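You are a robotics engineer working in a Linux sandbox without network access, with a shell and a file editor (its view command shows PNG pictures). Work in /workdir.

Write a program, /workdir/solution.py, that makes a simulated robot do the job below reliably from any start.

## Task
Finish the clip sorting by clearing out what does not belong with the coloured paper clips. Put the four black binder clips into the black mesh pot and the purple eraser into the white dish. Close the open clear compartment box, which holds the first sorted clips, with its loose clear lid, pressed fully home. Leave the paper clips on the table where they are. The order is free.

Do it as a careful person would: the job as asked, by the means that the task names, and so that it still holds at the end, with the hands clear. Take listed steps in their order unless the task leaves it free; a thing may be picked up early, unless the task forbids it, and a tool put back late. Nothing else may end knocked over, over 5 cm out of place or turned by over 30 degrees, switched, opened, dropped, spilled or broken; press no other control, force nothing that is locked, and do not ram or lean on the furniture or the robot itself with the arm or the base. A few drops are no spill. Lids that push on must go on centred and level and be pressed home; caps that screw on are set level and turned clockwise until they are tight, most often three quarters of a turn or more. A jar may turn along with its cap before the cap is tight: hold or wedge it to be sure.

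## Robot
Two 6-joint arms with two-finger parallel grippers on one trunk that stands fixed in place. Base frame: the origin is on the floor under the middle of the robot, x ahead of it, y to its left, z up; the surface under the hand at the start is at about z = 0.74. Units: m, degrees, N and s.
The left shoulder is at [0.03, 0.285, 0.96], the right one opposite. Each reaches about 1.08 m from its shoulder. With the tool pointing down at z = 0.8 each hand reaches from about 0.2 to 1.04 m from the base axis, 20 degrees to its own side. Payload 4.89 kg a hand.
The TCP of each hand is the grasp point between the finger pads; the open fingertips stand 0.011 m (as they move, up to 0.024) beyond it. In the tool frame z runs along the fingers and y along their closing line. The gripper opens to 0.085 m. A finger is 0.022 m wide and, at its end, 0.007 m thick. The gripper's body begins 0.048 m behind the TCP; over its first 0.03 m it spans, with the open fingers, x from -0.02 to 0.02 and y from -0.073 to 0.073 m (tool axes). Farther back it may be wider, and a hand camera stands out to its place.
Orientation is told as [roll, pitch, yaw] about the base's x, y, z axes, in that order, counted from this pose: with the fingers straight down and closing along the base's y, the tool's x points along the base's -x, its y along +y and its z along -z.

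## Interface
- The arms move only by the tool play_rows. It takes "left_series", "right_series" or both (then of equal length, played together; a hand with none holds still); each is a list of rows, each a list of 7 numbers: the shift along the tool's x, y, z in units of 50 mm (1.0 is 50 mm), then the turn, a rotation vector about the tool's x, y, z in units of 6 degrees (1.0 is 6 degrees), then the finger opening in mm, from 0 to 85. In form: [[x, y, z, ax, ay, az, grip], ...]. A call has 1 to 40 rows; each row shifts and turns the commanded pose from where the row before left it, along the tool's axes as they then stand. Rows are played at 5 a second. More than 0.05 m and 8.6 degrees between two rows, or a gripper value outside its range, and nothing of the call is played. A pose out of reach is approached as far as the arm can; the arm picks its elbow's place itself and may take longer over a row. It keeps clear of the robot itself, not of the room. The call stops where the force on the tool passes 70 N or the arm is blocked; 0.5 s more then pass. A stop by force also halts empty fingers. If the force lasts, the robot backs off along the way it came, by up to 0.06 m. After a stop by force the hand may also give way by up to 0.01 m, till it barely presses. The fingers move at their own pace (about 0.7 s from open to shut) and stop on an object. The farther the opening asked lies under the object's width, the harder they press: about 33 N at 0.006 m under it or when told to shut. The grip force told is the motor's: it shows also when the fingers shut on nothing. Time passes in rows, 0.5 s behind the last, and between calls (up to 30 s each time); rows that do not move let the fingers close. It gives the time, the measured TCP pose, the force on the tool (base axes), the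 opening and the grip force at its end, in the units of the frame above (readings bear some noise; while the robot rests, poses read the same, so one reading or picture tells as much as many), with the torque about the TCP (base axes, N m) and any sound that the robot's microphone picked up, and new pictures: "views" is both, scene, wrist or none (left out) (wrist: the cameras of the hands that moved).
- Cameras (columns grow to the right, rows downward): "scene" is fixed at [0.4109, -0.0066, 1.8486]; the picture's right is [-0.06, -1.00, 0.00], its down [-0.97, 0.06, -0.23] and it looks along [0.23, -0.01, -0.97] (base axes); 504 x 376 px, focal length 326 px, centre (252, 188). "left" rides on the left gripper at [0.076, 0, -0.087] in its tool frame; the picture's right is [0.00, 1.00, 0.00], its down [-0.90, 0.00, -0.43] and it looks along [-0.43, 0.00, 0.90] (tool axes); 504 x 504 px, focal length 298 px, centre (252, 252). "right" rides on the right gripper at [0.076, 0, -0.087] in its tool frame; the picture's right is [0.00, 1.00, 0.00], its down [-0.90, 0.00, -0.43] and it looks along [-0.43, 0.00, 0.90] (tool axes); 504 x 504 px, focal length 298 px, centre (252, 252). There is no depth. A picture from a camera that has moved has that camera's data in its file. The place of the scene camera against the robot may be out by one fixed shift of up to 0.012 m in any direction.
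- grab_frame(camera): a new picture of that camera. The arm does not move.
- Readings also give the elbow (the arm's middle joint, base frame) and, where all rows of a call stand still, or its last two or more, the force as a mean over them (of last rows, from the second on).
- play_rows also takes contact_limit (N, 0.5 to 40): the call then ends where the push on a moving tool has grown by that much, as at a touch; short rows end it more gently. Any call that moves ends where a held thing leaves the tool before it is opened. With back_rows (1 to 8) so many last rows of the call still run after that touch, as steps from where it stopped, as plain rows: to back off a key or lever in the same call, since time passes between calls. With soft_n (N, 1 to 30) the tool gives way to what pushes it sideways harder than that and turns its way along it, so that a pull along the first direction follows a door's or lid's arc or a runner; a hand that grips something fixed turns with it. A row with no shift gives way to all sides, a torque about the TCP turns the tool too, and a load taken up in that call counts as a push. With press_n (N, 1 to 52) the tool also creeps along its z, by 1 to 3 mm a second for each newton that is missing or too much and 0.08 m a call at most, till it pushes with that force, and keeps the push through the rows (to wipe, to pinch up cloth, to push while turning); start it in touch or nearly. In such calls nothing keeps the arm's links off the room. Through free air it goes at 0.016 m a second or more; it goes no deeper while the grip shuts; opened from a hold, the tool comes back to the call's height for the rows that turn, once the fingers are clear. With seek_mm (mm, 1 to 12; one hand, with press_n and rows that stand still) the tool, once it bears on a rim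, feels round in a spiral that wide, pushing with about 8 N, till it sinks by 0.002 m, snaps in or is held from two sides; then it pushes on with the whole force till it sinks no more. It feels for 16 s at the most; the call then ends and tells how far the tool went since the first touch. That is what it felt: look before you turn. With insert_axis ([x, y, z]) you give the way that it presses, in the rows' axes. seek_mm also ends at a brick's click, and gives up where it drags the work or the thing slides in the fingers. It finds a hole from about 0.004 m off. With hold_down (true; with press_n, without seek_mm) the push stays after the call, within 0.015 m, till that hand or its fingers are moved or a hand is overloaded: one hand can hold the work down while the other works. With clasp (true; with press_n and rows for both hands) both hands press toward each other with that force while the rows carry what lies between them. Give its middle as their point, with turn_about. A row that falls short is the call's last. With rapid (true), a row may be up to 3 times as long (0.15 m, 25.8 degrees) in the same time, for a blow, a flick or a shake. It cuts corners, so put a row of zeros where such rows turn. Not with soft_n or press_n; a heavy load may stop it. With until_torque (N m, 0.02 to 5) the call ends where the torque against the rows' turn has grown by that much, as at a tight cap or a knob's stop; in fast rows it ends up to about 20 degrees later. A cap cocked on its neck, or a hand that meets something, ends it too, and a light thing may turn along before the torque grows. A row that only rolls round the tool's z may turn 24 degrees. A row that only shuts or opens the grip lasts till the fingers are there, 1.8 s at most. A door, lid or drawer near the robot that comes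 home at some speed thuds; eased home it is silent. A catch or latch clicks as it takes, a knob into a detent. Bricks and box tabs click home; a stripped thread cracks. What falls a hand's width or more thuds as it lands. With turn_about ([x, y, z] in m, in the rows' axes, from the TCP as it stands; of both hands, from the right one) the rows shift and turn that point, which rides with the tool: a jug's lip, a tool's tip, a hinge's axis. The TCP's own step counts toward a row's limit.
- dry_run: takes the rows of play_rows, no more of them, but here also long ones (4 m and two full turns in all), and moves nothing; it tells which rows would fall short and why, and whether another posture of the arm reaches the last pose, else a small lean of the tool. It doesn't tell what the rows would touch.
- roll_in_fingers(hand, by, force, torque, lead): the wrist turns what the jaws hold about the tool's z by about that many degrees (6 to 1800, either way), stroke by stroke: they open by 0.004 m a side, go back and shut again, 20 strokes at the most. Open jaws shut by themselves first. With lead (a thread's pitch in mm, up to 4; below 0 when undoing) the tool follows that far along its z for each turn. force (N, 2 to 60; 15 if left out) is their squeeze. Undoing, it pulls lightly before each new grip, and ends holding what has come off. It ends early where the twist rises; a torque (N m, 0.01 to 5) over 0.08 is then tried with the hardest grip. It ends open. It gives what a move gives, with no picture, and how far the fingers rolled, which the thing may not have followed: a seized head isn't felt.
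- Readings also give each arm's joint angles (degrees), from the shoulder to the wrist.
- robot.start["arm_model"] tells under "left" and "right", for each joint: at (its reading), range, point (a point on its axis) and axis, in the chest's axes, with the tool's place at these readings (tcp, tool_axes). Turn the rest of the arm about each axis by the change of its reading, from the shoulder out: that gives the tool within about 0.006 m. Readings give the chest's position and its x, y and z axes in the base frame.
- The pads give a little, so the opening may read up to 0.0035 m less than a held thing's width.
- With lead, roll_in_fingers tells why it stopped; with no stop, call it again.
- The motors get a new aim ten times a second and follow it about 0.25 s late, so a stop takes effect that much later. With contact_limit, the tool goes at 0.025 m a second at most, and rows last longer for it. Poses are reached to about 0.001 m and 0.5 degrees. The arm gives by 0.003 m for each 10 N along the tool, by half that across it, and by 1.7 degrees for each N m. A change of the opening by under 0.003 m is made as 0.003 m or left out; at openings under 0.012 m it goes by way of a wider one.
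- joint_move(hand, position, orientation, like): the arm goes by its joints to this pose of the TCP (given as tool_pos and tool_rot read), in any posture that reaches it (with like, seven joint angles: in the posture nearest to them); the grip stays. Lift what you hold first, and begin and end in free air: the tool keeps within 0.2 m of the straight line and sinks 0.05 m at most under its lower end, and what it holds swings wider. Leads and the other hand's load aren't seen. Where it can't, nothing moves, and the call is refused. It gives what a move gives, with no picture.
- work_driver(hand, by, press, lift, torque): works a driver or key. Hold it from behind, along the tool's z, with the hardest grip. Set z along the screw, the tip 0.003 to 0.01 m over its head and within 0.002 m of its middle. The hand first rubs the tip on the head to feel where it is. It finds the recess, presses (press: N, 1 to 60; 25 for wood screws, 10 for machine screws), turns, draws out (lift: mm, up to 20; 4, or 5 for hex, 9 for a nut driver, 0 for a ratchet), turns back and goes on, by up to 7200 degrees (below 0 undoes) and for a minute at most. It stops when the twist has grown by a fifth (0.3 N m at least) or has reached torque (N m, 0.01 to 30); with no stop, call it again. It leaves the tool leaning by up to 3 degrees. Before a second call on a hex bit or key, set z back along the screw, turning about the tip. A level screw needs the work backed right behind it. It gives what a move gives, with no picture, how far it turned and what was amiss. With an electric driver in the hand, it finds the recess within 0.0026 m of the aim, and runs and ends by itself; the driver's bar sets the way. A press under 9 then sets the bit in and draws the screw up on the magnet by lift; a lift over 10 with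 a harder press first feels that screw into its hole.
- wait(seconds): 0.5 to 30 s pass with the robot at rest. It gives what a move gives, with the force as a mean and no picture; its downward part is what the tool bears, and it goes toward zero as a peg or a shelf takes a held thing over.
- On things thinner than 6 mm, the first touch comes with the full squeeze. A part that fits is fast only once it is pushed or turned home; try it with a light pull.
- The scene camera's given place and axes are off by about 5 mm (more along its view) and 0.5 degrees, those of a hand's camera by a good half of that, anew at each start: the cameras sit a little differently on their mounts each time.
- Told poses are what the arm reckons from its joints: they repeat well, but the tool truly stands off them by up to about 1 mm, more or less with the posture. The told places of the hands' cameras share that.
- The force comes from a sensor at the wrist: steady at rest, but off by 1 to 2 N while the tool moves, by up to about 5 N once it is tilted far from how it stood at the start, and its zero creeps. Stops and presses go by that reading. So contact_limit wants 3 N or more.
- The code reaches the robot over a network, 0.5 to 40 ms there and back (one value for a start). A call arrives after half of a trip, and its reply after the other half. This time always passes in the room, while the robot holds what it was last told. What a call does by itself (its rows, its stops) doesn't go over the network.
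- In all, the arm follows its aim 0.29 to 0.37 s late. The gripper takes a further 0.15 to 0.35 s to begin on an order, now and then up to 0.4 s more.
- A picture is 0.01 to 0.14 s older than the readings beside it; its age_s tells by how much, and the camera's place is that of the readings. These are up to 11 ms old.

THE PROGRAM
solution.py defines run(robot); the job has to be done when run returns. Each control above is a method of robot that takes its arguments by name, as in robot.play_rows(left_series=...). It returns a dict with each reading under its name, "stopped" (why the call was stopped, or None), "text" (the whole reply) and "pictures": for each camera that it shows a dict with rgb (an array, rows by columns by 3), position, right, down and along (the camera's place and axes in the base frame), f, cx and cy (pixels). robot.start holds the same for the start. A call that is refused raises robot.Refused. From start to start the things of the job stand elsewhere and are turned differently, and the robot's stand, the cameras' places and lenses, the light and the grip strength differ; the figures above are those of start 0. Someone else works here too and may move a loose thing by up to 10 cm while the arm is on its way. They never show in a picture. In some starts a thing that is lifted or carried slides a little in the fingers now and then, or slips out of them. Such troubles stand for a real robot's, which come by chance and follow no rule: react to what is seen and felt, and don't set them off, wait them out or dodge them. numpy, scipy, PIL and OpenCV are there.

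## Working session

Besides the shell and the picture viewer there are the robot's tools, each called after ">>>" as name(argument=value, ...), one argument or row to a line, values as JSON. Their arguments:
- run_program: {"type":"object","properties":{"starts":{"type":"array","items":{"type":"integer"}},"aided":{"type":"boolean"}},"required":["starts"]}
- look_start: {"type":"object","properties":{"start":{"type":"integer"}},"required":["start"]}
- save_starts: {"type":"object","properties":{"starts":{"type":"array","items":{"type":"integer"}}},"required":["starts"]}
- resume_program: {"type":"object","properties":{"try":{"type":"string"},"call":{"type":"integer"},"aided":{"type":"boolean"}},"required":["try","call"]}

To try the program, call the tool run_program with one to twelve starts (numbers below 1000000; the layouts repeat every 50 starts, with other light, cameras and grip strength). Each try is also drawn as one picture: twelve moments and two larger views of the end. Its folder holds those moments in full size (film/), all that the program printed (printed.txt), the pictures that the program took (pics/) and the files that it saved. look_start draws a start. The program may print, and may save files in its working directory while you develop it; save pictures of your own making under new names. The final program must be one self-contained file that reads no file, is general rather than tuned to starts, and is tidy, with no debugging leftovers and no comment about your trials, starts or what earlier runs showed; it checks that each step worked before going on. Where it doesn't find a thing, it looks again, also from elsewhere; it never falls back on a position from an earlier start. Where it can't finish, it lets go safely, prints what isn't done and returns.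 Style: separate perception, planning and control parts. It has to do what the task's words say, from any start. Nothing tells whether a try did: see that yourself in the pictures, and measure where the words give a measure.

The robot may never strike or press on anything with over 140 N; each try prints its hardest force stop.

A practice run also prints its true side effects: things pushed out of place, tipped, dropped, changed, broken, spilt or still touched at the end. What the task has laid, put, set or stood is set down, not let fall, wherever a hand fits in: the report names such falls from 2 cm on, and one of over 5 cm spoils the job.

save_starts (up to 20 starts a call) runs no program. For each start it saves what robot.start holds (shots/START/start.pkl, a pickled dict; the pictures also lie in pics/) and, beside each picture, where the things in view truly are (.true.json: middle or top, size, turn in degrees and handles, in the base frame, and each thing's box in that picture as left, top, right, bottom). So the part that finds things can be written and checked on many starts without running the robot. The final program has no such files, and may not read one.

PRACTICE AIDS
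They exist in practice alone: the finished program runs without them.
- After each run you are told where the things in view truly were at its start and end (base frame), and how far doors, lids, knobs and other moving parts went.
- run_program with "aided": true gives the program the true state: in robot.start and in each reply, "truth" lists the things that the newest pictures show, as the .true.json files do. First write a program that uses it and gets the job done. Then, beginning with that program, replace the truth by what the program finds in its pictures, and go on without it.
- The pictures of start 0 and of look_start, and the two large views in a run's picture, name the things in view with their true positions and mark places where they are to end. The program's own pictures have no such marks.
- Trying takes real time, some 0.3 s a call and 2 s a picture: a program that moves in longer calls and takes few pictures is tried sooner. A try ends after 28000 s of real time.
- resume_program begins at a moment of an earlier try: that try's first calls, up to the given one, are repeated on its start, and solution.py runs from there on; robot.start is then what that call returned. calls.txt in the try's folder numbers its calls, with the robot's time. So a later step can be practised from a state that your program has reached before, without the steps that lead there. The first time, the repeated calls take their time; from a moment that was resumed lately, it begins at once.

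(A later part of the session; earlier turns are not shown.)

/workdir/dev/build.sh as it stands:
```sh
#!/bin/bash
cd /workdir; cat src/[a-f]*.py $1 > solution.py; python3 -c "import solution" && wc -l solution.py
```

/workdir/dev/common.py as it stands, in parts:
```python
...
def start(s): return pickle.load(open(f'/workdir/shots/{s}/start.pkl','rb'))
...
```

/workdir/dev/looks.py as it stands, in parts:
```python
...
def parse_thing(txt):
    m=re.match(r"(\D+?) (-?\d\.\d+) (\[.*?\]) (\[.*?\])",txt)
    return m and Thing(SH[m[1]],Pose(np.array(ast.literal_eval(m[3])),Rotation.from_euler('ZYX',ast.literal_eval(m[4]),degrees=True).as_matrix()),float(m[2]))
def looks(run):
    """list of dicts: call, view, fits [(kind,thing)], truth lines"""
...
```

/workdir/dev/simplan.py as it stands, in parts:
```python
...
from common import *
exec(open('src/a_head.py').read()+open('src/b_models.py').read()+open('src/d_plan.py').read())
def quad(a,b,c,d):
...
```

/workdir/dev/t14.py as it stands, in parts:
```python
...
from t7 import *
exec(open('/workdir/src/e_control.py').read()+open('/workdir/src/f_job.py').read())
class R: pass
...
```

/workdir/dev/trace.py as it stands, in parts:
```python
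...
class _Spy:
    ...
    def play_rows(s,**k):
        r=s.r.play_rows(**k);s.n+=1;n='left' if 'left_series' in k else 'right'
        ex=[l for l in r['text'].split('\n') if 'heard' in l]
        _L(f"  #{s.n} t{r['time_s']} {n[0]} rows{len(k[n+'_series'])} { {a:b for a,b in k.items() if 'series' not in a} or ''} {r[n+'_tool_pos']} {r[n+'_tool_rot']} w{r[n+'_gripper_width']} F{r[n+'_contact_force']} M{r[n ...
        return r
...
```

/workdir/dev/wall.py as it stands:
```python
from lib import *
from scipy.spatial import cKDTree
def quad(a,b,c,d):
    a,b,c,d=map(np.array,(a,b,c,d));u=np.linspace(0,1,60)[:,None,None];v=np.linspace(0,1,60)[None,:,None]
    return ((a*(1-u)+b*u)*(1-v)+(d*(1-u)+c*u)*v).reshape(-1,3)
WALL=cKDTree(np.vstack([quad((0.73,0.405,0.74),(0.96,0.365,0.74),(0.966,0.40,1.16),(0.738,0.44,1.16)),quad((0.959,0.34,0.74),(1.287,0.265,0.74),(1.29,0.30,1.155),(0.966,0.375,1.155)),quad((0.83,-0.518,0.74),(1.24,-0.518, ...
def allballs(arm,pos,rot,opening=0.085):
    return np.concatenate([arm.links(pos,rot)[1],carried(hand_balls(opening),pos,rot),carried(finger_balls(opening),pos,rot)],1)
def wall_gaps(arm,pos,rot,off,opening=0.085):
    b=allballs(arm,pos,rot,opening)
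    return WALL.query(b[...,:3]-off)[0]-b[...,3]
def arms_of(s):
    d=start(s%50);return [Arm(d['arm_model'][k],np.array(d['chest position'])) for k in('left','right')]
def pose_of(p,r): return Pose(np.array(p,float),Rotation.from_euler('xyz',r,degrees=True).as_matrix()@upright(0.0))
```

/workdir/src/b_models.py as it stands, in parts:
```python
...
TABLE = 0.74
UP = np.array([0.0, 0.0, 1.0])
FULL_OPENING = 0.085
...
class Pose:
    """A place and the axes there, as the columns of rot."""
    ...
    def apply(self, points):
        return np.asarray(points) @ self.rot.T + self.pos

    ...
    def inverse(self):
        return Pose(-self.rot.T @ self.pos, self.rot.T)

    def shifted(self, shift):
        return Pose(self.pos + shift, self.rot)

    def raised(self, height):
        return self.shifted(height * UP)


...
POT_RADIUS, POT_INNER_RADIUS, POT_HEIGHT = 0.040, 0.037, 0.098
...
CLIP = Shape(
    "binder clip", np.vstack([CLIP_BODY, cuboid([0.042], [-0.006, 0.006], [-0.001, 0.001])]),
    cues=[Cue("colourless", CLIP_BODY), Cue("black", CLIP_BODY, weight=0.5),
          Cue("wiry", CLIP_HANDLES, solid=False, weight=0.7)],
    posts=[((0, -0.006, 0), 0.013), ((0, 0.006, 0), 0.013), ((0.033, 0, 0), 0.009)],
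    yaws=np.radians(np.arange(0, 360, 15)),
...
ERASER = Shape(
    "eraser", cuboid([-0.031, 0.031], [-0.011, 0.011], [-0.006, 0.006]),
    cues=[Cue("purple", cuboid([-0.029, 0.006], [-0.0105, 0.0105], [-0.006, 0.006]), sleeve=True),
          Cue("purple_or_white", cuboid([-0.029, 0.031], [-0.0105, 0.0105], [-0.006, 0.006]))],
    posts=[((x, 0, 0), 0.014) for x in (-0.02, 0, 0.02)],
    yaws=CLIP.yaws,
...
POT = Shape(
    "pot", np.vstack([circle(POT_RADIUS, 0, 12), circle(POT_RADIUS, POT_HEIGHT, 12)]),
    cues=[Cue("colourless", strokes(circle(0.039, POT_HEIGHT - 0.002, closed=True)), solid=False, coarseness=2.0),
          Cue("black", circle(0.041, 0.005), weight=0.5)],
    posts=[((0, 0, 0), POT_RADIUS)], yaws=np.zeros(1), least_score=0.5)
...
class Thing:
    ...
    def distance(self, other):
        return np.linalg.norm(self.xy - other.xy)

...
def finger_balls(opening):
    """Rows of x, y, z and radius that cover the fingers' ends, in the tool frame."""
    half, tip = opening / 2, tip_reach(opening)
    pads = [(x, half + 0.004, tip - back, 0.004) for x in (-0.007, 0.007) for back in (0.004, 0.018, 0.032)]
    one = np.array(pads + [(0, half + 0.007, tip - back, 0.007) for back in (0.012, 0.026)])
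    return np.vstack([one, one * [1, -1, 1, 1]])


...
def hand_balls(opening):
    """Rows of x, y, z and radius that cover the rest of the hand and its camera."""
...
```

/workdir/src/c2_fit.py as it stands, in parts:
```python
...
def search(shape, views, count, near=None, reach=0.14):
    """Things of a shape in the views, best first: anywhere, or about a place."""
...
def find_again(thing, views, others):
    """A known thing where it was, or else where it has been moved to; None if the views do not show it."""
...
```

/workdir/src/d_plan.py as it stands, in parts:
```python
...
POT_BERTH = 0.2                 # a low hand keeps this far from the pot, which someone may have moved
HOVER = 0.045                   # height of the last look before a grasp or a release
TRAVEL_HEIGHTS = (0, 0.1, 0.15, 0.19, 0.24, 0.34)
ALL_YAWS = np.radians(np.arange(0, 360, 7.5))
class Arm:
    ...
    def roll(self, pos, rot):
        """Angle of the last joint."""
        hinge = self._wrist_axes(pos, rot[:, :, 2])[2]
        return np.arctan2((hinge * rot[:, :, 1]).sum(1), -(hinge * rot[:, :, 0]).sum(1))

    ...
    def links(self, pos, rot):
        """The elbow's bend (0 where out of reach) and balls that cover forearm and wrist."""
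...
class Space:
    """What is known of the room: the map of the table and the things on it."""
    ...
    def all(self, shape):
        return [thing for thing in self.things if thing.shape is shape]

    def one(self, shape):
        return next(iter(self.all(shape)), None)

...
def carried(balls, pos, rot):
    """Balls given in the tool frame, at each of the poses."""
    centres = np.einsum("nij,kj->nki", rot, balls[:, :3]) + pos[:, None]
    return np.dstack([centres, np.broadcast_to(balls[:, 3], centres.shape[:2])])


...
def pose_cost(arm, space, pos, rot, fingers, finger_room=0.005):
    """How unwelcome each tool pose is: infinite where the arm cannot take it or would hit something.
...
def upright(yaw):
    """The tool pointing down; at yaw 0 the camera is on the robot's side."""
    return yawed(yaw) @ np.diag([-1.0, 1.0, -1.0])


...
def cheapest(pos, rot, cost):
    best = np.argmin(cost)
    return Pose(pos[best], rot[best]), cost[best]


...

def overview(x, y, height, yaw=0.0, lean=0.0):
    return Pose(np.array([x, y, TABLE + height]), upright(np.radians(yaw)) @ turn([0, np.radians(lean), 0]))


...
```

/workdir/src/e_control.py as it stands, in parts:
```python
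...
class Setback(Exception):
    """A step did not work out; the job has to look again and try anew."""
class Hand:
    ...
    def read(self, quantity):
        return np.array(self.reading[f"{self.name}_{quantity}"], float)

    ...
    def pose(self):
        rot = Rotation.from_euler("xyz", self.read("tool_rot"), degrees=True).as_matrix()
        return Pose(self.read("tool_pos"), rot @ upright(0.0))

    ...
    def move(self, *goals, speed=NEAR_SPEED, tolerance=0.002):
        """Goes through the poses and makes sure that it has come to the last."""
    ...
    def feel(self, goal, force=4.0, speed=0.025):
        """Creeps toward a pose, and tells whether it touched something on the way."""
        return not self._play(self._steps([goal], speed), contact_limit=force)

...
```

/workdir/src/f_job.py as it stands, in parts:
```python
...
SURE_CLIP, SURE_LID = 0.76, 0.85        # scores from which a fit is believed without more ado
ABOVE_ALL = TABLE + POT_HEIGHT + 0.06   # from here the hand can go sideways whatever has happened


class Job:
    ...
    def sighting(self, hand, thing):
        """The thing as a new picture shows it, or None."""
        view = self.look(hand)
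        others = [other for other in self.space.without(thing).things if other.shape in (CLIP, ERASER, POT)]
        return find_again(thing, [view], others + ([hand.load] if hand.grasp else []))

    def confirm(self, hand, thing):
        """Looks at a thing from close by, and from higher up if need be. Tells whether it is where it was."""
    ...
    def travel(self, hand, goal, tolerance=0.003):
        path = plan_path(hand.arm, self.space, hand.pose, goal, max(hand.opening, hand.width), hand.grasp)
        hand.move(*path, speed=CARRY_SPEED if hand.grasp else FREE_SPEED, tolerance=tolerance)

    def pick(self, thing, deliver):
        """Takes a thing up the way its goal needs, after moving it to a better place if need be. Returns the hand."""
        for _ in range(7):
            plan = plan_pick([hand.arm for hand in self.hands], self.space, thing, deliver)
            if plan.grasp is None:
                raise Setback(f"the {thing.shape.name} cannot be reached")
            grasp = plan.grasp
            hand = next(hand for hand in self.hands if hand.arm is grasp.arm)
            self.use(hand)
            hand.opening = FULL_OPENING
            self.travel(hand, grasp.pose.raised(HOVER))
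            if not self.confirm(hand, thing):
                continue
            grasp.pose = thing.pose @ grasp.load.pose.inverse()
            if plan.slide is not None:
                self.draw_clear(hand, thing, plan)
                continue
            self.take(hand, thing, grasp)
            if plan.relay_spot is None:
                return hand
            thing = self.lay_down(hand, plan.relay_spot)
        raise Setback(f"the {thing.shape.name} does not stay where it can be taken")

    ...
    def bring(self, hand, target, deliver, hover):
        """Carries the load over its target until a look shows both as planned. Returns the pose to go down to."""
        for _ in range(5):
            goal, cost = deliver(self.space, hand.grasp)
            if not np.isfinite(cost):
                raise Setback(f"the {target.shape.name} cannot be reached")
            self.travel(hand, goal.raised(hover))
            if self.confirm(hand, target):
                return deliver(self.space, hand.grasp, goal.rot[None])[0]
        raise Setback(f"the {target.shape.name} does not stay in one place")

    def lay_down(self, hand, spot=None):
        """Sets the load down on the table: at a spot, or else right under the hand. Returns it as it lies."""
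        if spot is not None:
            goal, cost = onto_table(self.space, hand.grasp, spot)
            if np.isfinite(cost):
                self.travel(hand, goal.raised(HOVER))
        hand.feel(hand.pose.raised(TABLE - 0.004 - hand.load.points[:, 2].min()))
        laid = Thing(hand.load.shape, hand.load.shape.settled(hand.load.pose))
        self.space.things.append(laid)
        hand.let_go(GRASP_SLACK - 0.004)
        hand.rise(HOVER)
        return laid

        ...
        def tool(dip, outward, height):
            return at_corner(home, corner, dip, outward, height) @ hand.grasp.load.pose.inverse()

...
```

```bash
cd /workdir && cat > dev/t39.py <<'EOF'
from looks import *
rng=np.random.default_rng(0);rows=[]
for run in sorted(glob.glob('/workdir/runs/030_*')):
    txt=open(run+'/log.txt').read();stock=[parse_thing(l.strip()) for l in txt.split('STOCK')[1].split('alike')[0].split('\n')[1:] if l.strip()]
    pot=[t for t in stock if t.shape is POT][0];others=[t for t in stock if t.shape in(CLIP,ERASER)]
    for l in looks(run):
        if not l['fits'] and l['call']<45: continue
        v=l['get']()
        if abs(v.tool.pos[2]-0.898)>0.01: continue
        low=Pose(np.array([*v.tool.pos[:2],0.767]),v.tool.rot)
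        B=np.concatenate([carried(b,np.array([low.pos,low.pos+0.045*UP]),np.array([low.rot]*2)) for b in(hand_balls(0.07),finger_balls(0.07))],1)
        gap=Space(None,[pot]).gap(B).min()
        res=[]
        for k in range(3):
            a=rng.uniform(0,6.28);d=[0,0.04,0.09][k]*np.array([np.cos(a),np.sin(a),0])
            s=find_again(Thing(POT,pot.pose.shifted(d)),[v],others)
            res+=[np.nan,0] if s is None else [s.distance(pot)*1000,s.score]
        loc=v.tool.inverse().apply(pot.pose.pos+0.098*UP)
        rows.append([int(run[-3:]),l['call'],gap*1000,*(loc[:2]*1000),*res])
rows=np.array(rows);np.save('/tmp/t39.npy',rows)
for r in rows[np.argsort(rows[:,2])]:
    bad=[(not(e<10)) for e in r[5::2]]
    if any(bad) or r[6]<0.7: print('%d #%d gap %4.0f at %4.0f %4.0f | %3.0f %.2f | %3.0f %.2f | %3.0f %.2f'%tuple(r))
print(len(rows),(rows[:,2]<10).sum())
EOF
cd dev; python3 t39.py
```

```text
165 #82 gap  -39 at  108    5 | nan 0.00 | nan 0.00 | nan 0.00
163 #54 gap  -35 at   74  -45 |   1 0.66 |   1 0.66 |   1 0.66
156 #61 gap  -32 at  139   19 | nan 0.00 | nan 0.00 | nan 0.00
166 #85 gap  -29 at   95   25 |   1 0.45 | nan 0.00 | nan 0.00
156 #94 gap  -26 at  119  -44 | nan 0.00 | nan 0.00 | nan 0.00
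167 #69 gap  -20 at  126   49 | nan 0.00 | nan 0.00 | nan 0.00
156 #49 gap  -20 at  -75   67 |   2 0.66 |   2 0.66 |   2 0.66
156 #67 gap   -8 at  103  -74 | nan 0.00 | nan 0.00 | nan 0.00
156 #79 gap   -6 at  155  -59 | nan 0.00 | nan 0.00 | nan 0.00
166 #44 gap    1 at  120   71 | nan 0.00 | nan 0.00 | nan 0.00
156 #71 gap    4 at  130  -16 |   0 0.53 |   0 0.53 |   0 0.53
165 #40 gap    8 at -101   69 |   1 0.57 |   1 0.57 |   1 0.57
156 #90 gap   10 at -118   48 |   3 0.60 |   2 0.61 |   2 0.61
156 #73 gap   12 at -126  -36 |   3 0.63 |   1 0.62 |   1 0.62
166 #76 gap   12 at  107  -80 | nan 0.00 | nan 0.00 | nan 0.00
166 #89 gap   18 at  134   51 |   6 0.46 | nan 0.00 | nan 0.00
165 #93 gap   22 at  157  -16 | nan 0.00 | nan 0.00 | nan 0.00
164 #42 gap   31 at  143  -67 | nan 0.00 | nan 0.00 | nan 0.00
164 #84 gap   32 at -154    1 | nan 0.00 | nan 0.00 | nan 0.00
167 #46 gap   32 at  155  -95 | nan 0.00 | nan 0.00 | nan 0.00
167 #51 gap   33 at  125 -109 | nan 0.00 | nan 0.00 | nan 0.00
165 #53 gap   36 at  173  -22 | nan 0.00 | nan 0.00 | nan 0.00
167 #90 gap   41 at  177  -32 | nan 0.00 | nan 0.00 | nan 0.00
164 #45 gap   41 at   31  147 |   1 0.69 |   2 0.71 |   2 0.71
166 #68 gap   42 at -115  116 | nan 0.00 | nan 0.00 | nan 0.00
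164 #63 gap   42 at   34 -154 | nan 0.00 | nan 0.00 | nan 0.00
163 #79 gap   43 at  139  113 | nan 0.00 | nan 0.00 | nan 0.00
165 #61 gap   45 at  -62  135 |   2 0.65 |   3 0.65 |   3 0.65
167 #84 gap   46 at  186  -11 | nan 0.00 | nan 0.00 | nan 0.00
165 #78 gap   47 at   16 -144 |   3 0.65 |   3 0.65 |   3 0.65
156 #87 gap   48 at   16 -156 |   3 0.60 |   3 0.60 |   3 0.60
167 #59 gap   49 at -109 -133 | nan 0.00 | nan 0.00 | nan 0.00
163 #75 gap   51 at  117 -127 | nan 0.00 | nan 0.00 | nan 0.00
163 #71 gap   53 at -137   96 | nan 0.00 | nan 0.00 | nan 0.00
165 #91 gap   58 at   41  162 |   2 0.48 | nan 0.00 | nan 0.00
164 #40 gap   58 at -164   66 | nan 0.00 | nan 0.00 | nan 0.00
164 #94 gap   60 at  -29  121 |   4 0.64 |   3 0.60 |   3 0.60
167 #86 gap   61 at  176  -79 | nan 0.00 | nan 0.00 | nan 0.00
163 #46 gap   63 at   68 -153 |   1 0.43 | nan 0.00 | nan 0.00
164 #70 gap   65 at  116  124 | nan 0.00 | nan 0.00 | nan 0.00
164 #86 gap   66 at  162 -100 | nan 0.00 | nan 0.00 | nan 0.00
156 #44 gap   69 at   -1 -181 | nan 0.00 | nan 0.00 | nan 0.00
156 #55 gap   74 at  -34  181 |   3 0.54 |   3 0.54 |   3 0.54
165 #64 gap   74 at   -2 -185 | nan 0.00 | nan 0.00 | nan 0.00
156 #96 gap   76 at -102  139 |   4 0.48 | nan 0.00 | nan 0.00
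166 #73 gap   78 at   43  186 | nan 0.00 | nan 0.00 | nan 0.00
156 #40 gap   78 at  -53  180 |   3 0.53 |   3 0.53 |   3 0.53
166 #93 gap   82 at   85  186 | nan 0.00 | nan 0.00 | nan 0.00
163 #63 gap   84 at  128  161 | nan 0.00 | nan 0.00 | nan 0.00
163 #48 gap   85 at   -9 -196 | nan 0.00 | nan 0.00 | nan 0.00
166 #66 gap   90 at -162  -36 | nan 0.00 | nan 0.00 | nan 0.00
156 #69 gap   91 at  -43 -196 | nan 0.00 | nan 0.00 | nan 0.00
165 #80 gap   93 at  103 -163 | nan 0.00 | nan 0.00 | nan 0.00
156 #42 gap   95 at  -23  189 | nan 0.00 | nan 0.00 | nan 0.00
167 #80 gap  101 at -132 -141 | nan 0.00 | nan 0.00 | nan 0.00
163 #77 gap  101 at -141  124 | nan 0.00 | nan 0.00 | nan 0.00
165 #75 gap  101 at -138  131 | nan 0.00 | nan 0.00 | nan 0.00
165 #59 gap  111 at  -99  143 |   4 0.67 |   4 0.67 |   4 0.67
163 #87 gap  114 at -186   45 |   4 0.51 |   4 0.51 |   4 0.51
167 #78 gap  117 at -190   42 | nan 0.00 | nan 0.00 | nan 0.00
156 60
```

```bash
cd /workdir && python3 - <<'EOF'
p='src/d_plan.py';s=open(p).read()
old='''def overview(x, y, height, yaw=0.0, lean=0.0):'''
new='''def beside_pot(space, goal):
    """Whether a pose lies under the pot's rim and within its berth."""
    return goal.pos[2] < TABLE + POT_HEIGHT and any(np.linalg.norm(goal.pos[:2] - pot.xy) < POT_BERTH
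                                                    for pot in space.all(POT))


def lookout(goal):
    """A pose over a goal from which the camera sees all that the hand will come down on."""
    return Pose(np.array([*goal.apply([0.04, 0, 0])[:2], TABLE + 0.19]), goal.rot)


def overview(x, y, height, yaw=0.0, lean=0.0):'''
assert old in s;s=s.replace(old,new);open(p,'w').write(s)
p='src/f_job.py';s=open(p).read()
old='''    def pick(self, thing, deliver):'''
new='''    def come_down(self, hand, goal):
        """Travels to a low pose. Beside the pot it looks first, and gives up if the pot has a new place."""
        if not beside_pot(self.space, goal):
            self.travel(hand, goal)
            return True
        pot = self.space.one(POT)
        self.travel(hand, lookout(goal), tolerance=0.05)
        seen = self.sighting(hand, pot)
        if seen and seen.distance(pot) > 0.01:
            pot.pose = seen.pose
            return False
        hand.move(goal.raised(ABOVE_ALL - goal.pos[2]), tolerance=0.01)
        if hand.feel(goal):
            raise Setback("the hand met something beside the pot")
        return True

    def pick(self, thing, deliver):'''
assert old in s;s=s.replace(old,new)
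old='''            self.travel(hand, grasp.pose.raised(HOVER))
            if not self.confirm(hand, thing):
'''
new='''            if not (self.come_down(hand, grasp.pose.raised(HOVER)) and self.confirm(hand, thing)):
'''
assert old in s;s=s.replace(old,new)
old='''            self.travel(hand, goal.raised(hover))
            if self.confirm(hand, target):
'''
new='''            if self.come_down(hand, goal.raised(hover)) and self.confirm(hand, target):
'''
assert old in s;s=s.replace(old,new)
old='''            if np.isfinite(cost):
                self.travel(hand, goal.raised(HOVER))
'''
new='''            if np.isfinite(cost) and not self.come_down(hand, goal.raised(HOVER)):
                raise Setback("the pot is not where it was")
'''
assert old in s;s=s.replace(old,new)
open(p,'w').write(s)
EOF
dev/build.sh dev/trace.py; awk 'length>120' src/*.py
cat > dev/t40.py <<'EOF'
from looks import *
out=[]
for run in sorted(glob.glob('/workdir/runs/02[1589]_*')+glob.glob('/workdir/runs/018_*')):
    try: txt=open(run+'/log.txt').read()
    except: continue
    s=int(run.split('start')[1]);arms=dict(zip('lr',arms_of(s)))
    m=re.search(r"    pot \S+ (\[.*?\])",txt);pot=np.array(ast.literal_eval(m[1]))
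    for m in re.finditer(r"t\S+ (\w) rows\d+  (\[.*?\]) (\[.*?\]) w.*\n  #\d+ pic",txt):
        g=pose_of(ast.literal_eval(m[2]),ast.literal_eval(m[3]))
        if g.pos[2]<0.835 and np.linalg.norm(g.pos[:2]-pot[:2])<0.2:
            P=np.array([g.pos,[*g.pos[:2],0.898],lookout(g).pos]);R=np.array([g.rot]*3)
            out.append([s,*np.degrees(arms[m[1]].links(P,R)[0]),np.degrees(abs(arms[m[1]].roll(P,R)).max())])
out=np.array(out);print(len(out));print(out[np.argsort(out[:,3])[:6]].round());print(out[np.argsort(-out[:,4])[:8]].round())
EOF
cd dev; python3 t40.py
```

```text
1785 solution.py
164
[[ 72.  43.  37.   0. 170.]
 [ 72.  43.  37.   0. 171.]
 [ 79.  44.  37.   0. 171.]
 [ 79.  43.  36.   0. 171.]
 [122.  43.  37.   0. 170.]
 [122.  43.  37.   0. 171.]]
[[ 79.  43.  36.   0. 171.]
 [ 79.  44.  37.   0. 171.]
 [156.  91.  87.  76. 171.]
 [ 72.  43.  37.   0. 171.]
 [122.  43.  37.   0. 171.]
 [122.  43.  37.   0. 170.]
 [ 72.  43.  37.   0. 170.]
 [156.  92.  87.  77. 170.]]
```

```bash
cd /workdir && python3 - <<'EOF'
p='src/d_plan.py';s=open(p).read()
old=s[s.index('def lookout(goal):'):s.index('def overview(')]
new='''def lookout(arm, space, goal):
    """A pose over a goal from which the camera sees as much as may be of what the hand will come down on."""
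    pos = np.array([[*goal.pos[:2], ABOVE_ALL], [*goal.apply([0.04, 0, 0])[:2], ABOVE_ALL + 0.03]])
    rot = np.array([goal.rot, goal.rot])
    return cheapest(pos, rot, pose_cost(arm, space, pos, rot, finger_balls(FULL_OPENING)) + [1, 0])[0]


'''
s=s.replace(old,new)
old='''TRAVEL_HEIGHTS = '''
new='''ABOVE_ALL = TABLE + POT_HEIGHT + 0.06   # from here the hand can go sideways whatever has happened
TRAVEL_HEIGHTS = '''
s=s.replace(old,new,1)
open(p,'w').write(s)
p='src/f_job.py';s=open(p).read()
s=s.replace('''ABOVE_ALL = TABLE + POT_HEIGHT + 0.06   # from here the hand can go sideways whatever has happened
''','')
s=s.replace("self.travel(hand, lookout(goal), tolerance=0.05)","self.travel(hand, lookout(hand.arm, self.space, goal), tolerance=0.01)")
open(p,'w').write(s)
EOF
sed -n 1,16p src/d_plan.py; dev/build.sh dev/trace.py; awk 'length>120' src/*.py
```

```text
# ====================================================================== planning

ROLL_LIMIT = np.radians(171)
LOW_CLUTTER = 0.03              # height left free for things that are not tracked
RELAY_COST = 3.0                # what a second grasp is worth, against crowded or stretched poses
SLIDE_COST = 4.0                # the same for drawing a thing out of a tight place first
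SLIDE = 0.07                    # how far it is drawn
GRASP_SLACK = 0.016             # how much wider than a thing the fingers come down
POT_DIP = 0.024                 # how far the fingertips fit into the pot
POT_BERTH = 0.2                 # a low hand keeps this far from the pot, which someone may have moved
HOVER = 0.045                   # height of the last look before a grasp or a release
ABOVE_ALL = TABLE + POT_HEIGHT + 0.06   # from here the hand can go sideways whatever has happened
TRAVEL_HEIGHTS = (0, 0.1, 0.15, 0.19, 0.24, 0.34)
ALL_YAWS = np.radians(np.arange(0, 360, 7.5))


1787 solution.py
```

>>> run_program(
  starts=[156,79,72,164,165,166,167,168,169,200],
  aided=true,
)

```text
start 156: the program ran to its end; ended at 436 s after 188 calls; force stops 0; side effects: none; picture: runs/031_start156/film.png
truly, at the start (base frame, m): compartment box middle [0.34, 0.053, 0.75], turned -90.0 degrees; binder clip middle [0.727, -0.156, 0.748], turned 111.0 degrees; pen pot middle [0.58, -0.18, 0.789], turned 142.0 degrees; binder clip middle [0.65, -0.06, 0.748], turned -60.0 degrees; binder clip middle [0.655, 0.152, 0.748], turned 122.0 degrees; binder clip middle [0.556, -0.018, 0.748], turned 36.0 degrees; eraser middle [0.791, 0.188, 0.746], turned -38.0 degrees; weighing dish middle [0.92, -0.192, 0.752], turned -108.0 degrees; short cardboard screen middle [0.888, -0.546, 0.935], turned -90.0 degrees; counting scale middle [0.61, -0.335, 0.751], turned -90.0 degrees; tare key middle [0.568, -0.375, 0.757], slid to -0.0 (shut 0.0, open 0.002); computer mouse middle [0.8, -0.498, 0.763], turned -82.0 degrees; pick-up magnet middle [0.6, -0.56, 0.77], turned -90.0 degrees; power key middle [0.568, -0.295, 0.757], slid to -0.0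 (shut 0.0, open 0.002)
truly, at the end (base frame, m): compartment box middle [0.345, 0.047, 0.75], turned -90.0 degrees; binder clip middle [0.581, -0.173, 0.764], turned 140.0 degrees; pen pot middle [0.58, -0.179, 0.789], turned 143.0 degrees; binder clip middle [0.582, -0.178, 0.752], turned -65.0 degrees; binder clip middle [0.573, -0.182, 0.773], turned 116.0 degrees; binder clip middle [0.589, -0.173, 0.756], turned 33.0 degrees; eraser middle [0.919, -0.19, 0.761], turned -64.0 degrees; weighing dish middle [0.92, -0.191, 0.752], turned -107.0 degrees
truly, parts that move: tare key slides from 0 (shut) to 2 (open) mm: -0 at the start, -0 to -0 on the way, -0 at the end; power key slides from 0 (shut) to 2 (open) mm: -0 at the start, -0 to -0 on the way, -0 at the end; blue-edged board turns from 4 (shut) to -50 (open) degrees: 0 at the start, 0 to 0 on the way, 0 at the end; wide cable flap turns from 0 (shut) to 100 (open) degrees: -0 at the start, -0 to -0 on the way, -0 at the end; narrow cable flap turns from 0 (shut) to 100 (open) degrees: -0 at the start, -0 to -0 on the way, -0 at the end
The job is done.

start 79: the program ran to its end; ended at 428 s after 186 calls; force stops 0; side effects: none; picture: runs/031_start79/film.png
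truly, at the start (base frame, m): compartment box middle [0.49, 0.103, 0.75], turned -90.0 degrees; binder clip middle [0.882, -0.149, 0.748], turned 156.0 degrees; pen pot middle [0.667, -0.108, 0.789], turned 24.0 degrees; binder clip middle [0.796, -0.059, 0.748], turned -119.0 degrees; binder clip middle [0.869, 0.118, 0.748], turned -178.0 degrees; binder clip middle [0.716, 0.057, 0.748], turned 27.0 degrees; eraser middle [0.835, 0.222, 0.746], turned -23.0 degrees; weighing dish middle [0.99, -0.228, 0.752], turned -175.0 degrees; box lid middle [0.54, -0.06, 0.743], turned -90.0 degrees; power key middle [0.718, -0.245, 0.757], slid to -0.0 (shut 0.0, open 0.002); tare key middle [0.718, -0.325, 0.757], slid to -0.0 (shut 0.0, open 0.002); counting scale middle [0.76, -0.285, 0.751], turned -90.0 degrees; paper clip middle [0.503, 0.069, 0.743], turned -90.0 degrees; paper clip middle [0.477, 0.069, 0.743], turned -90.0 degrees; paper clip middle [0.503, 0.131, 0.743], turned -90.0 degrees; paper clip middle [0.477, 0.131, 0.743], turned -90.0 degrees
truly, at the end (base frame, m): compartment box middle [0.494, 0.098, 0.75], turned -90.0 degrees; binder clip middle [0.68, -0.113, 0.768], turned 167.0 degrees; pen pot middle [0.67, -0.109, 0.789], turned 21.0 degrees; binder clip middle [0.671, -0.112, 0.752], turned -117.0 degrees; binder clip middle [0.666, -0.116, 0.775], turned 157.0 degrees; binder clip middle [0.682, -0.108, 0.755], turned -13.0 degrees; eraser middle [0.99, -0.228, 0.761], turned -60.0 degrees; weighing dish middle [0.99, -0.228, 0.752], turned -175.0 degrees
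truly, parts that move: power key slides from 0 (shut) to 2 (open) mm: -0 at the start, -0 to -0 on the way, -0 at the end; tare key slides from 0 (shut) to 2 (open) mm: -0 at the start, -0 to -0 on the way, -0 at the end; blue-edged board turns from 4 (shut) to -50 (open) degrees: 0 at the start, 0 to 0 on the way, 0 at the end
The job is done.

start 72: the program ran to its end; ended at 436 s after 188 calls; force stops 0; side effects: none; picture: runs/031_start72/film.png
truly, at the start (base frame, m): compartment box middle [0.49, 0.053, 0.75], turned -90.0 degrees; binder clip middle [0.89, -0.14, 0.748], turned -90.0 degrees; pen pot middle [0.767, -0.181, 0.789], turned 1.0 degrees; binder clip middle [0.754, -0.09, 0.748], turned 68.0 degrees; binder clip middle [0.867, 0.134, 0.748], turned -39.0 degrees; binder clip middle [0.618, -0.039, 0.748], turned 94.0 degrees; eraser middle [0.829, 0.053, 0.746], turned 73.0 degrees; weighing dish middle [1.022, -0.239, 0.752], turned -68.0 degrees; power key middle [0.718, -0.295, 0.757], slid to -0.0 (shut 0.0, open 0.002); tare key middle [0.718, -0.375, 0.757], slid to -0.0 (shut 0.0, open 0.002); paper clip middle [0.503, 0.08, 0.743], turned -90.0 degrees; paper clip middle [0.477, 0.081, 0.743], turned -90.0 degrees; counting scale middle [0.76, -0.335, 0.751], turned -90.0 degrees; paper clip middle [0.503, 0.019, 0.743], turned -90.0 degrees; box lid middle [0.54, -0.11, 0.743], turned -90.0 degrees; paper clip middle [0.477, 0.019, 0.743], turned -90.0 degrees
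truly, at the end (base frame, m): compartment box middle [0.494, 0.047, 0.75], turned -90.0 degrees; binder clip middle [0.76, -0.179, 0.76], turned -158.0 degrees; pen pot middle [0.766, -0.18, 0.789], turned 0.0 degrees; binder clip middle [0.758, -0.185, 0.752], turned 76.0 degrees; binder clip middle [0.761, -0.184, 0.773], turned -59.0 degrees; binder clip middle [0.772, -0.179, 0.767], turned 87.0 degrees; eraser middle [1.021, -0.239, 0.762], turned 13.0 degrees; weighing dish middle [1.021, -0.239, 0.752], turned -67.0 degrees
truly, parts that move: power key slides from 0 (shut) to 2 (open) mm: -0 at the start, -0 to -0 on the way, -0 at the end; tare key slides from 0 (shut) to 2 (open) mm: -0 at the start, -0 to -0 on the way, -0 at the end; blue-edged board turns from 4 (shut) to -50 (open) degrees: 0 at the start, 0 to 0 on the way, 0 at the end; wide cable flap turns from 0 (shut) to 100 (open) degrees: -0 at the start, -0 to -0 on the way, -0 at the end
The job is done.

start 164: the program ran to its end; ended at 417 s after 183 calls; force stops 0; side effects: none; picture: runs/031_start164/film.png
truly, at the start (base frame, m): compartment box middle [0.44, 0.153, 0.75], turned -90.0 degrees; binder clip middle [0.825, -0.087, 0.748], turned 0.0 degrees; pen pot middle [0.547, -0.17, 0.789], turned 167.0 degrees; binder clip middle [0.699, 0.022, 0.748], turned -81.0 degrees; binder clip middle [0.762, 0.248, 0.748], turned -84.0 degrees; binder clip middle [0.571, 0.076, 0.748], turned -178.0 degrees; eraser middle [0.772, 0.334, 0.746], turned -2.0 degrees; weighing dish middle [0.944, -0.117, 0.752], turned -151.0 degrees; paper clip middle [0.453, 0.181, 0.743], turned -90.0 degrees; power key middle [0.668, -0.195, 0.757], slid to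 -0.0 (shut 0.0, open 0.002); paper clip middle [0.427, 0.181, 0.743], turned -90.0 degrees; paper clip middle [0.453, 0.119, 0.743], turned -90.0 degrees; tare key middle [0.668, -0.275, 0.757], slid to -0.0 (shut 0.0, open 0.002); paper clip middle [0.427, 0.119, 0.743], turned -90.0 degrees; counting scale middle [0.71, -0.235, 0.751], turned -90.0 degrees; box lid middle [0.49, -0.01, 0.743], turned -90.0 degrees
truly, at the end (base frame, m): compartment box middle [0.445, 0.148, 0.75], turned -90.0 degrees; binder clip middle [0.55, -0.177, 0.769], turned 13.0 degrees; pen pot middle [0.546, -0.172, 0.789], turned 168.0 degrees; binder clip middle [0.55, -0.172, 0.752], turned -95.0 degrees; binder clip middle [0.541, -0.173, 0.775], turned -116.0 degrees; binder clip middle [0.557, -0.178, 0.756], turned 163.0 degrees; eraser middle [0.945, -0.117, 0.761], turned -31.0 degrees; weighing dish middle [0.944, -0.117, 0.752], turned -151.0 degrees
truly, parts that move: power key slides from 0 (shut) to 2 (open) mm: -0 at the start, -0 to -0 on the way, -0 at the end; tare key slides from 0 (shut) to 2 (open) mm: -0 at the start, -0 to -0 on the way, -0 at the end; blue-edged board turns from 4 (shut) to -50 (open) degrees: 0 at the start, 0 to 0 on the way, 0 at the end; wide cable flap turns from 0 (shut) to 100 (open) degrees: -0 at the start, -0 to -0 on the way, -0 at the end
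The job is done.

start 165: the program ran to its end; ended at 733 s after 325 calls; force stops 0; side effects: none; picture: runs/031_start165/film.png
truly, at the start (base frame, m): compartment box middle [0.49, 0.103, 0.75], turned -90.0 degrees; binder clip middle [0.891, -0.08, 0.748], turned -29.0 degrees; pen pot middle [0.613, -0.215, 0.789], turned 53.0 degrees; binder clip middle [0.769, -0.059, 0.748], turned -148.0 degrees; binder clip middle [0.808, 0.24, 0.748], turned 124.0 degrees; binder clip middle [0.717, 0.022, 0.748], turned -59.0 degrees; eraser middle [0.789, -0.125, 0.746], turned -16.0 degrees; weighing dish middle [0.927, -0.302, 0.752], turned -148.0 degrees; power key middle [0.718, -0.245, 0.757], slid to -0.0 (shut 0.0, open 0.002); tare key middle [0.718, -0.325, 0.757], slid to -0.0 (shut 0.0, open 0.002); counting scale middle [0.76, -0.285, 0.751], turned -90.0 degrees; paper clip middle [0.503, 0.13, 0.743], turned -90.0 degrees; paper clip middle [0.503, 0.069, 0.743], turned -90.0 degrees; paper clip middle [0.477, 0.069, 0.743], turned -90.0 degrees; pick-up magnet middle [0.75, -0.51, 0.77], turned -90.0 degrees; box lid middle [0.54, -0.06, 0.743], turned -90.0 degrees
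truly, at the end (base frame, m): compartment box middle [0.495, 0.1, 0.75], turned -90.0 degrees; binder clip middle [0.618, -0.213, 0.769], turned -42.0 degrees; pen pot middle [0.613, -0.217, 0.789], turned 52.0 degrees; binder clip middle [0.624, -0.217, 0.752], turned -169.0 degrees; binder clip middle [0.617, -0.204, 0.773], turned 56.0 degrees; binder clip middle [0.621, -0.224, 0.758], turned -48.0 degrees; eraser middle [0.929, -0.304, 0.763], turned -60.0 degrees; weighing dish middle [0.929, -0.304, 0.752], turned -147.0 degrees
truly, parts that move: power key slides from 0 (shut) to 2 (open) mm: -0 at the start, -0 to -0 on the way, -0 at the end; tare key slides from 0 (shut) to 2 (open) mm: -0 at the start, -0 to -0 on the way, -0 at the end; blue-edged board turns from 4 (shut) to -50 (open) degrees: 0 at the start, 0 to 0 on the way, 0 at the end
Looking again, since the binder clip slipped from the fingers.
Looking again, since the binder clip slipped from the fingers.
Looking again, since the binder clip slipped from the fingers.
The job is done.

start 166: the program ran to its end; ended at 514 s after 225 calls; force stops 0; side effects: none; picture: runs/031_start166/film.png
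truly, at the start (base frame, m): compartment box middle [0.44, 0.053, 0.75], turned -90.0 degrees; binder clip middle [0.809, -0.149, 0.748], turned 32.0 degrees; pen pot middle [0.498, -0.397, 0.789], turned -62.0 degrees; binder clip middle [0.727, -0.092, 0.748], turned -75.0 degrees; binder clip middle [0.802, 0.168, 0.748], turned -157.0 degrees; binder clip middle [0.584, -0.04, 0.748], turned -86.0 degrees; eraser middle [0.889, 0.178, 0.746], turned 16.0 degrees; weighing dish middle [0.993, -0.264, 0.752], turned 139.0 degrees; tare key middle [0.668, -0.375, 0.757], slid to -0.0 (shut 0.0, open 0.002); power key middle [0.668, -0.295, 0.757], slid to -0.0 (shut 0.0, open 0.002); counting scale middle [0.71, -0.335, 0.751], turned -90.0 degrees; pick-up magnet middle [0.7, -0.56, 0.77], turned -90.0 degrees; paper clip middle [0.453, 0.081, 0.743], turned -90.0 degrees; short cardboard screen middle [0.988, -0.546, 0.935], turned -90.0 degrees; paper clip middle [0.427, 0.081, 0.743], turned -90.0 degrees; paper clip middle [0.453, 0.019, 0.743], turned -90.0 degrees
truly, at the end (base frame, m): compartment box middle [0.445, 0.048, 0.75], turned -90.0 degrees; binder clip middle [0.516, -0.387, 0.763], turned -8.0 degrees; pen pot middle [0.501, -0.391, 0.789], turned -67.0 degrees; binder clip middle [0.507, -0.395, 0.758], turned -93.0 degrees; binder clip middle [0.509, -0.39, 0.777], turned 148.0 degrees; binder clip middle [0.496, -0.392, 0.752], turned -137.0 degrees; eraser middle [0.997, -0.264, 0.763], turned -9.0 degrees; weighing dish middle [0.997, -0.264, 0.752], turned 141.0 degrees
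truly, parts that move: tare key slides from 0 (shut) to 2 (open) mm: -0 at the start, -0 to -0 on the way, -0 at the end; power key slides from 0 (shut) to 2 (open) mm: -0 at the start, -0 to -0 on the way, -0 at the end; blue-edged board turns from 4 (shut) to -50 (open) degrees: 0 at the start, 0 to 0 on the way, 0 at the end; wide cable flap turns from 0 (shut) to 100 (open) degrees: -0 at the start, -0 to -0 on the way, -0 at the end
Looking again, since the binder clip slipped from the fingers.
The job is done.

start 167: the program ran to its end; ended at 417 s after 182 calls; force stops 0; side effects: none; picture: runs/031_start167/film.png
truly, at the start (base frame, m): compartment box middle [0.39, 0.103, 0.75], turned -90.0 degrees; binder clip middle [0.802, -0.102, 0.748], turned -88.0 degrees; pen pot middle [0.53, -0.232, 0.789], turned -103.0 degrees; binder clip middle [0.664, -0.083, 0.748], turned -94.0 degrees; binder clip middle [0.723, 0.154, 0.748], turned 153.0 degrees; binder clip middle [0.476, 0.02, 0.748], turned 20.0 degrees; eraser middle [0.739, 0.272, 0.746], turned -75.0 degrees; weighing dish middle [0.94, -0.145, 0.752], turned 54.0 degrees; tare key middle [0.618, -0.325, 0.757], slid to -0.0 (shut 0.0, open 0.002); counting scale middle [0.66, -0.285, 0.751], turned -90.0 degrees; power key middle [0.618, -0.245, 0.757], slid to -0.0 (shut 0.0, open 0.002); pick-up magnet middle [0.65, -0.51, 0.77], turned -90.0 degrees; short cardboard screen middle [0.938, -0.496, 0.935], turned -90.0 degrees; paper clip middle [0.403, 0.131, 0.743], turned -90.0 degrees; paper clip middle [0.377, 0.131, 0.743], turned -90.0 degrees; computer mouse middle [0.85, -0.448, 0.763], turned -82.0 degrees
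truly, at the end (base frame, m): compartment box middle [0.395, 0.098, 0.75], turned -90.0 degrees; binder clip middle [0.533, -0.239, 0.766], turned -61.0 degrees; pen pot middle [0.53, -0.232, 0.789], turned -103.0 degrees; binder clip middle [0.537, -0.222, 0.752], turned -112.0 degrees; binder clip middle [0.531, -0.235, 0.776], turned 120.0 degrees; binder clip middle [0.535, -0.228, 0.76], turned 15.0 degrees; eraser middle [0.941, -0.144, 0.761], turned -136.0 degrees; weighing dish middle [0.941, -0.144, 0.752], turned 54.0 degrees
truly, parts that move: tare key slides from 0 (shut) to 2 (open) mm: -0 at the start, -0 to -0 on the way, -0 at the end; power key slides from 0 (shut) to 2 (open) mm: -0 at the start, -0 to -0 on the way, -0 at the end; blue-edged board turns from 4 (shut) to -50 (open) degrees: 0 at the start, 0 to 0 on the way, 0 at the end
The job is done.

start 168: the program ran to its end; ended at 420 s after 187 calls; force stops 0; side effects: none; picture: runs/031_start168/film.png
truly, at the start (base frame, m): compartment box middle [0.44, 0.103, 0.75], turned -90.0 degrees; binder clip middle [0.825, -0.114, 0.748], turned 105.0 degrees; pen pot middle [0.434, -0.271, 0.789], turned 13.0 degrees; binder clip middle [0.693, -0.039, 0.748], turned 92.0 degrees; binder clip middle [0.797, 0.268, 0.748], turned -53.0 degrees; binder clip middle [0.673, 0.04, 0.748], turned 67.0 degrees; eraser middle [0.67, 0.115, 0.746], turned -84.0 degrees; weighing dish middle [0.994, -0.08, 0.752], turned 111.0 degrees; power key middle [0.668, -0.245, 0.757], slid to -0.0 (shut 0.0, open 0.002); box lid middle [0.49, -0.06, 0.743], turned -90.0 degrees; tare key middle [0.668, -0.325, 0.757], slid to -0.0 (shut 0.0, open 0.002); counting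 scale middle [0.71, -0.285, 0.751], turned -90.0 degrees; paper clip middle [0.453, 0.069, 0.743], turned -90.0 degrees; paper clip middle [0.427, 0.069, 0.743], turned -90.0 degrees; paper clip middle [0.453, 0.131, 0.743], turned -90.0 degrees; paper clip middle [0.427, 0.131, 0.743], turned -90.0 degrees
truly, at the end (base frame, m): compartment box middle [0.44, 0.104, 0.75], turned -91.0 degrees; binder clip middle [0.427, -0.257, 0.766], turned 107.0 degrees; pen pot middle [0.434, -0.271, 0.789], turned 13.0 degrees; binder clip middle [0.421, -0.276, 0.752], turned 40.0 degrees; binder clip middle [0.432, -0.278, 0.782], turned -101.0 degrees; binder clip middle [0.424, -0.265, 0.76], turned 22.0 degrees; eraser middle [0.995, -0.08, 0.761], turned -144.0 degrees; weighing dish middle [0.994, -0.08, 0.752], turned 111.0 degrees
truly, parts that move: power key slides from 0 (shut) to 2 (open) mm: -0 at the start, -0 to -0 on the way, -0 at the end; tare key slides from 0 (shut) to 2 (open) mm: -0 at the start, -0 to -0 on the way, -0 at the end; blue-edged board turns from 4 (shut) to -50 (open) degrees: 0 at the start, 0 to 0 on the way, 0 at the end; wide cable flap turns from 0 (shut) to 100 (open) degrees: -0 at the start, -0 to -0 on the way, -0 at the end; narrow cable flap turns from 0 (shut) to 100 (open) degrees: -0 at the start, -0 to -0 on the way, -0 at the end
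The job is done.

start 169: the program ran to its end; ended at 431 s after 184 calls; force stops 0; side effects: none; picture: runs/031_start169/film.png
truly, at the start (base frame, m): compartment box middle [0.54, 0.103, 0.75], turned -90.0 degrees; binder clip middle [0.94, -0.09, 0.748], turned -90.0 degrees; pen pot middle [0.524, -0.246, 0.789], turned 6.0 degrees; binder clip middle [0.867, -0.03, 0.748], turned -4.0 degrees; binder clip middle [0.909, 0.236, 0.748], turned -2.0 degrees; binder clip middle [0.719, 0.027, 0.748], turned 70.0 degrees; eraser middle [0.784, -0.037, 0.746], turned 158.0 degrees; weighing dish middle [0.948, -0.264, 0.752], turned -10.0 degrees; tare key middle [0.768, -0.325, 0.757], slid to -0.0 (shut 0.0, open 0.002); paper clip middle [0.527, 0.13, 0.743], turned -90.0 degrees; paper clip middle [0.553, 0.13, 0.743], turned -90.0 degrees; pick-up magnet middle [0.8, -0.51, 0.77], turned -90.0 degrees; power key middle [0.768, -0.245, 0.757], slid to -0.0 (shut 0.0, open 0.002); paper clip middle [0.553, 0.069, 0.743], turned -90.0 degrees; counting scale middle [0.81, -0.285, 0.751], turned -90.0 degrees; box lid middle [0.59, -0.06, 0.743], turned -90.0 degrees
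truly, at the end (base frame, m): compartment box middle [0.546, 0.098, 0.75], turned -90.0 degrees; binder clip middle [0.532, -0.254, 0.757], turned 52.0 degrees; pen pot middle [0.527, -0.248, 0.789], turned 10.0 degrees; binder clip middle [0.51, -0.271, 0.77], turned -36.0 degrees; binder clip middle [0.527, -0.246, 0.774], turned -33.0 degrees; binder clip middle [0.527, -0.236, 0.752], turned 71.0 degrees; eraser middle [0.948, -0.264, 0.762], turned 144.0 degrees; weighing dish middle [0.948, -0.264, 0.752], turned -10.0 degrees
truly, parts that move: tare key slides from 0 (shut) to 2 (open) mm: -0 at the start, -0 to -0 on the way, -0 at the end; power key slides from 0 (shut) to 2 (open) mm: -0 at the start, -0 to -0 on the way, -0 at the end; blue-edged board turns from 4 (shut) to -50 (open) degrees: 0 at the start, 0 to 0 on the way, 0 at the end
The job is done.

start 200: the program ran to its end; ended at 456 s after 198 calls; force stops 0; side effects: none; picture: runs/031_start200/film.png
truly, at the start (base frame, m): compartment box middle [0.49, 0.103, 0.75], turned -90.0 degrees; binder clip middle [0.849, -0.104, 0.748], turned -92.0 degrees; pen pot middle [0.61, -0.233, 0.789], turned 86.0 degrees; binder clip middle [0.769, -0.009, 0.748], turned -139.0 degrees; binder clip middle [0.81, 0.26, 0.748], turned -178.0 degrees; binder clip middle [0.662, 0.024, 0.748], turned -162.0 degrees; eraser middle [1.001, 0.213, 0.746], turned -164.0 degrees; weighing dish middle [0.994, -0.27, 0.752], turned -13.0 degrees; paper clip middle [0.503, 0.13, 0.743], turned -90.0 degrees; paper clip middle [0.477, 0.131, 0.743], turned -90.0 degrees; paper clip middle [0.503, 0.069, 0.743], turned -90.0 degrees; paper clip middle [0.477, 0.069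, 0.743], turned -90.0 degrees; box lid middle [0.54, -0.06, 0.743], turned -90.0 degrees; power key middle [0.718, -0.245, 0.757], slid to -0.0 (shut 0.0, open 0.002)
truly, at the end (base frame, m): compartment box middle [0.496, 0.098, 0.75], turned -90.0 degrees; binder clip middle [0.615, -0.235, 0.752], turned -97.0 degrees; pen pot middle [0.61, -0.234, 0.789], turned 87.0 degrees; binder clip middle [0.619, -0.241, 0.763], turned -154.0 degrees; binder clip middle [0.617, -0.25, 0.768], turned 160.0 degrees; binder clip middle [0.61, -0.228, 0.761], turned 150.0 degrees; eraser middle [0.992, -0.269, 0.763], turned 158.0 degrees; weighing dish middle [0.992, -0.27, 0.752], turned -13.0 degrees
truly, parts that move: power key slides from 0 (shut) to 2 (open) mm: -0 at the start, -0 to -0 on the way, -0 at the end; blue-edged board turns from 4 (shut) to -50 (open) degrees: 0 at the start, 0 to 0 on the way, 0 at the end; tare key slides from 0 (shut) to 2 (open) mm: -0 at the start, -0 to -0 on the way, -0 at the end; wide cable flap turns from 0 (shut) to 100 (open) degrees: -0 at the start, -0 to -0 on the way, -0 at the end; narrow cable flap turns from 0 (shut) to 100 (open) degrees: -0 at the start, -0 to -0 on the way, -0 at the end
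The job is done.
```

```bash
cd /workdir && cat > /tmp/x.py <<'EOF'

def run(robot):
    def show(tag, r):
        print(tag, r['time_s'], r['right_tool_pos'], [(t['centre'], t.get('tilt')) for t in r.get('truth', []) if t['name'] == 'pen pot'])
    d = np.array([0.6371, -0.0668, 0.8092]) - robot.start['right_tool_pos']
    rot = Rotation.from_euler('xyz', robot.start['right_tool_rot'], degrees=True).as_matrix() @ upright(0.0)
    step = (rot.T @ d / 10 / 0.05).tolist()
    for i in range(7):
        show(i, robot.play_rows(right_series=[[*step, 0, 0, 0, 85]], views='both'))
    for i in range(4):
        robot.wait(seconds=1.0)
        show('still', robot.play_rows(right_series=[[0, 0, 0, 0, 0, 0, 85]], views='both'))
EOF
dev/build.sh /tmp/x.py
```

```text
1747 solution.py
```

>>> resume_program(
  try="029_start156",
  call=60,
  aided=true,
)

```text
start 156: the program ran to its end; ended at 171 s after 15 calls; force stops 0; side effects: none; picture: runs/032_start156/film.png
truly, at the start (base frame, m): compartment box middle [0.34, 0.053, 0.75], turned -90.0 degrees; binder clip middle [0.727, -0.156, 0.748], turned 111.0 degrees; pen pot middle [0.58, -0.18, 0.789], turned 142.0 degrees; binder clip middle [0.65, -0.06, 0.748], turned -60.0 degrees; binder clip middle [0.655, 0.152, 0.748], turned 122.0 degrees; binder clip middle [0.556, -0.018, 0.748], turned 36.0 degrees; eraser middle [0.791, 0.188, 0.746], turned -38.0 degrees; weighing dish middle [0.92, -0.192, 0.752], turned -108.0 degrees; short cardboard screen middle [0.888, -0.546, 0.935], turned -90.0 degrees; counting scale middle [0.61, -0.335, 0.751], turned -90.0 degrees; tare key middle [0.568, -0.375, 0.757], slid to -0.0 (shut 0.0, open 0.002); computer mouse middle [0.8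, -0.498, 0.763], turned -82.0 degrees; pick-up magnet middle [0.6, -0.56, 0.77], turned -90.0 degrees; power key middle [0.568, -0.295, 0.757], slid to -0.0 (shut 0.0, open 0.002)
truly, at the end (base frame, m): compartment box middle [0.345, 0.048, 0.75], turned -90.0 degrees; binder clip middle [0.727, -0.156, 0.748], turned 111.0 degrees; pen pot middle [0.639, -0.161, 0.789], turned 146.0 degrees; binder clip middle [0.65, -0.06, 0.748], turned -60.0 degrees; binder clip middle [0.655, 0.152, 0.748], turned 122.0 degrees; binder clip middle [0.556, -0.018, 0.748], turned 36.0 degrees; eraser middle [0.791, 0.188, 0.746], turned -38.0 degrees; weighing dish middle [0.92, -0.192, 0.752], turned -108.0 degrees; paper clip middle [0.737, -0.062, 0.741], turned -140.0 degrees; paper clip middle [0.753, -0.083, 0.741], turned 1.0 degrees; paper clip middle [0.736, -0.043, 0.741], turned 60.0 degrees; paper clip middle [0.755, -0.06, 0.741], turned 133.0 degrees; paper clip middle [0.712, 0.0, 0.741], turned -85.0 degrees; paper clip middle [0.735, -0.019, 0.741], turned 162.0 degrees; counting scale middle [0.61, -0.335, 0.751], turned -90.0 degrees; paper clip middle [0.809, 0.017, 0.744], turned -97.0 degrees
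truly, parts that move: tare key slides from 0 (shut) to 2 (open) mm: -0 at the start, -0 to -0 on the way, -0 at the end; power key slides from 0 (shut) to 2 (open) mm: -0 at the start, -0 to -0 on the way, -0 at the end; blue-edged board turns from 4 (shut) to -50 (open) degrees: 0 at the start, 0 to 0 on the way, 0 at the end
0 156.5 [0.6079, -0.21, 1.0518] [([0.58, -0.18, 0.789], 0)]
1 157.3 [0.6108, -0.1946, 1.0249] [([0.58, -0.18, 0.789], 0)]
2 158.2 [0.6141, -0.1786, 0.9976] [([0.58, -0.18, 0.789], 0)]
3 159.1 [0.6168, -0.1625, 0.9716] [([0.58, -0.18, 0.789], 0)]
4 159.9 [0.62, -0.1464, 0.9439] [([0.58, -0.18, 0.789], 0)]
5 160.8 [0.6234, -0.1304, 0.917] [([0.58, -0.18, 0.789], 0)]
6 161.7 [0.6271, -0.114, 0.8909] [([0.636, -0.162, 0.789], 0)]
still 164.1 [0.627, -0.1144, 0.8908] [([0.639, -0.161, 0.789], 0)]
still 166.4 [0.627, -0.1144, 0.8908] [([0.639, -0.161, 0.789], 0)]
still 168.8 [0.627, -0.1144, 0.8908] [([0.639, -0.161, 0.789], 0)]
still 171.2 [0.627, -0.1144, 0.8908] [([0.639, -0.161, 0.789], 0)]
```

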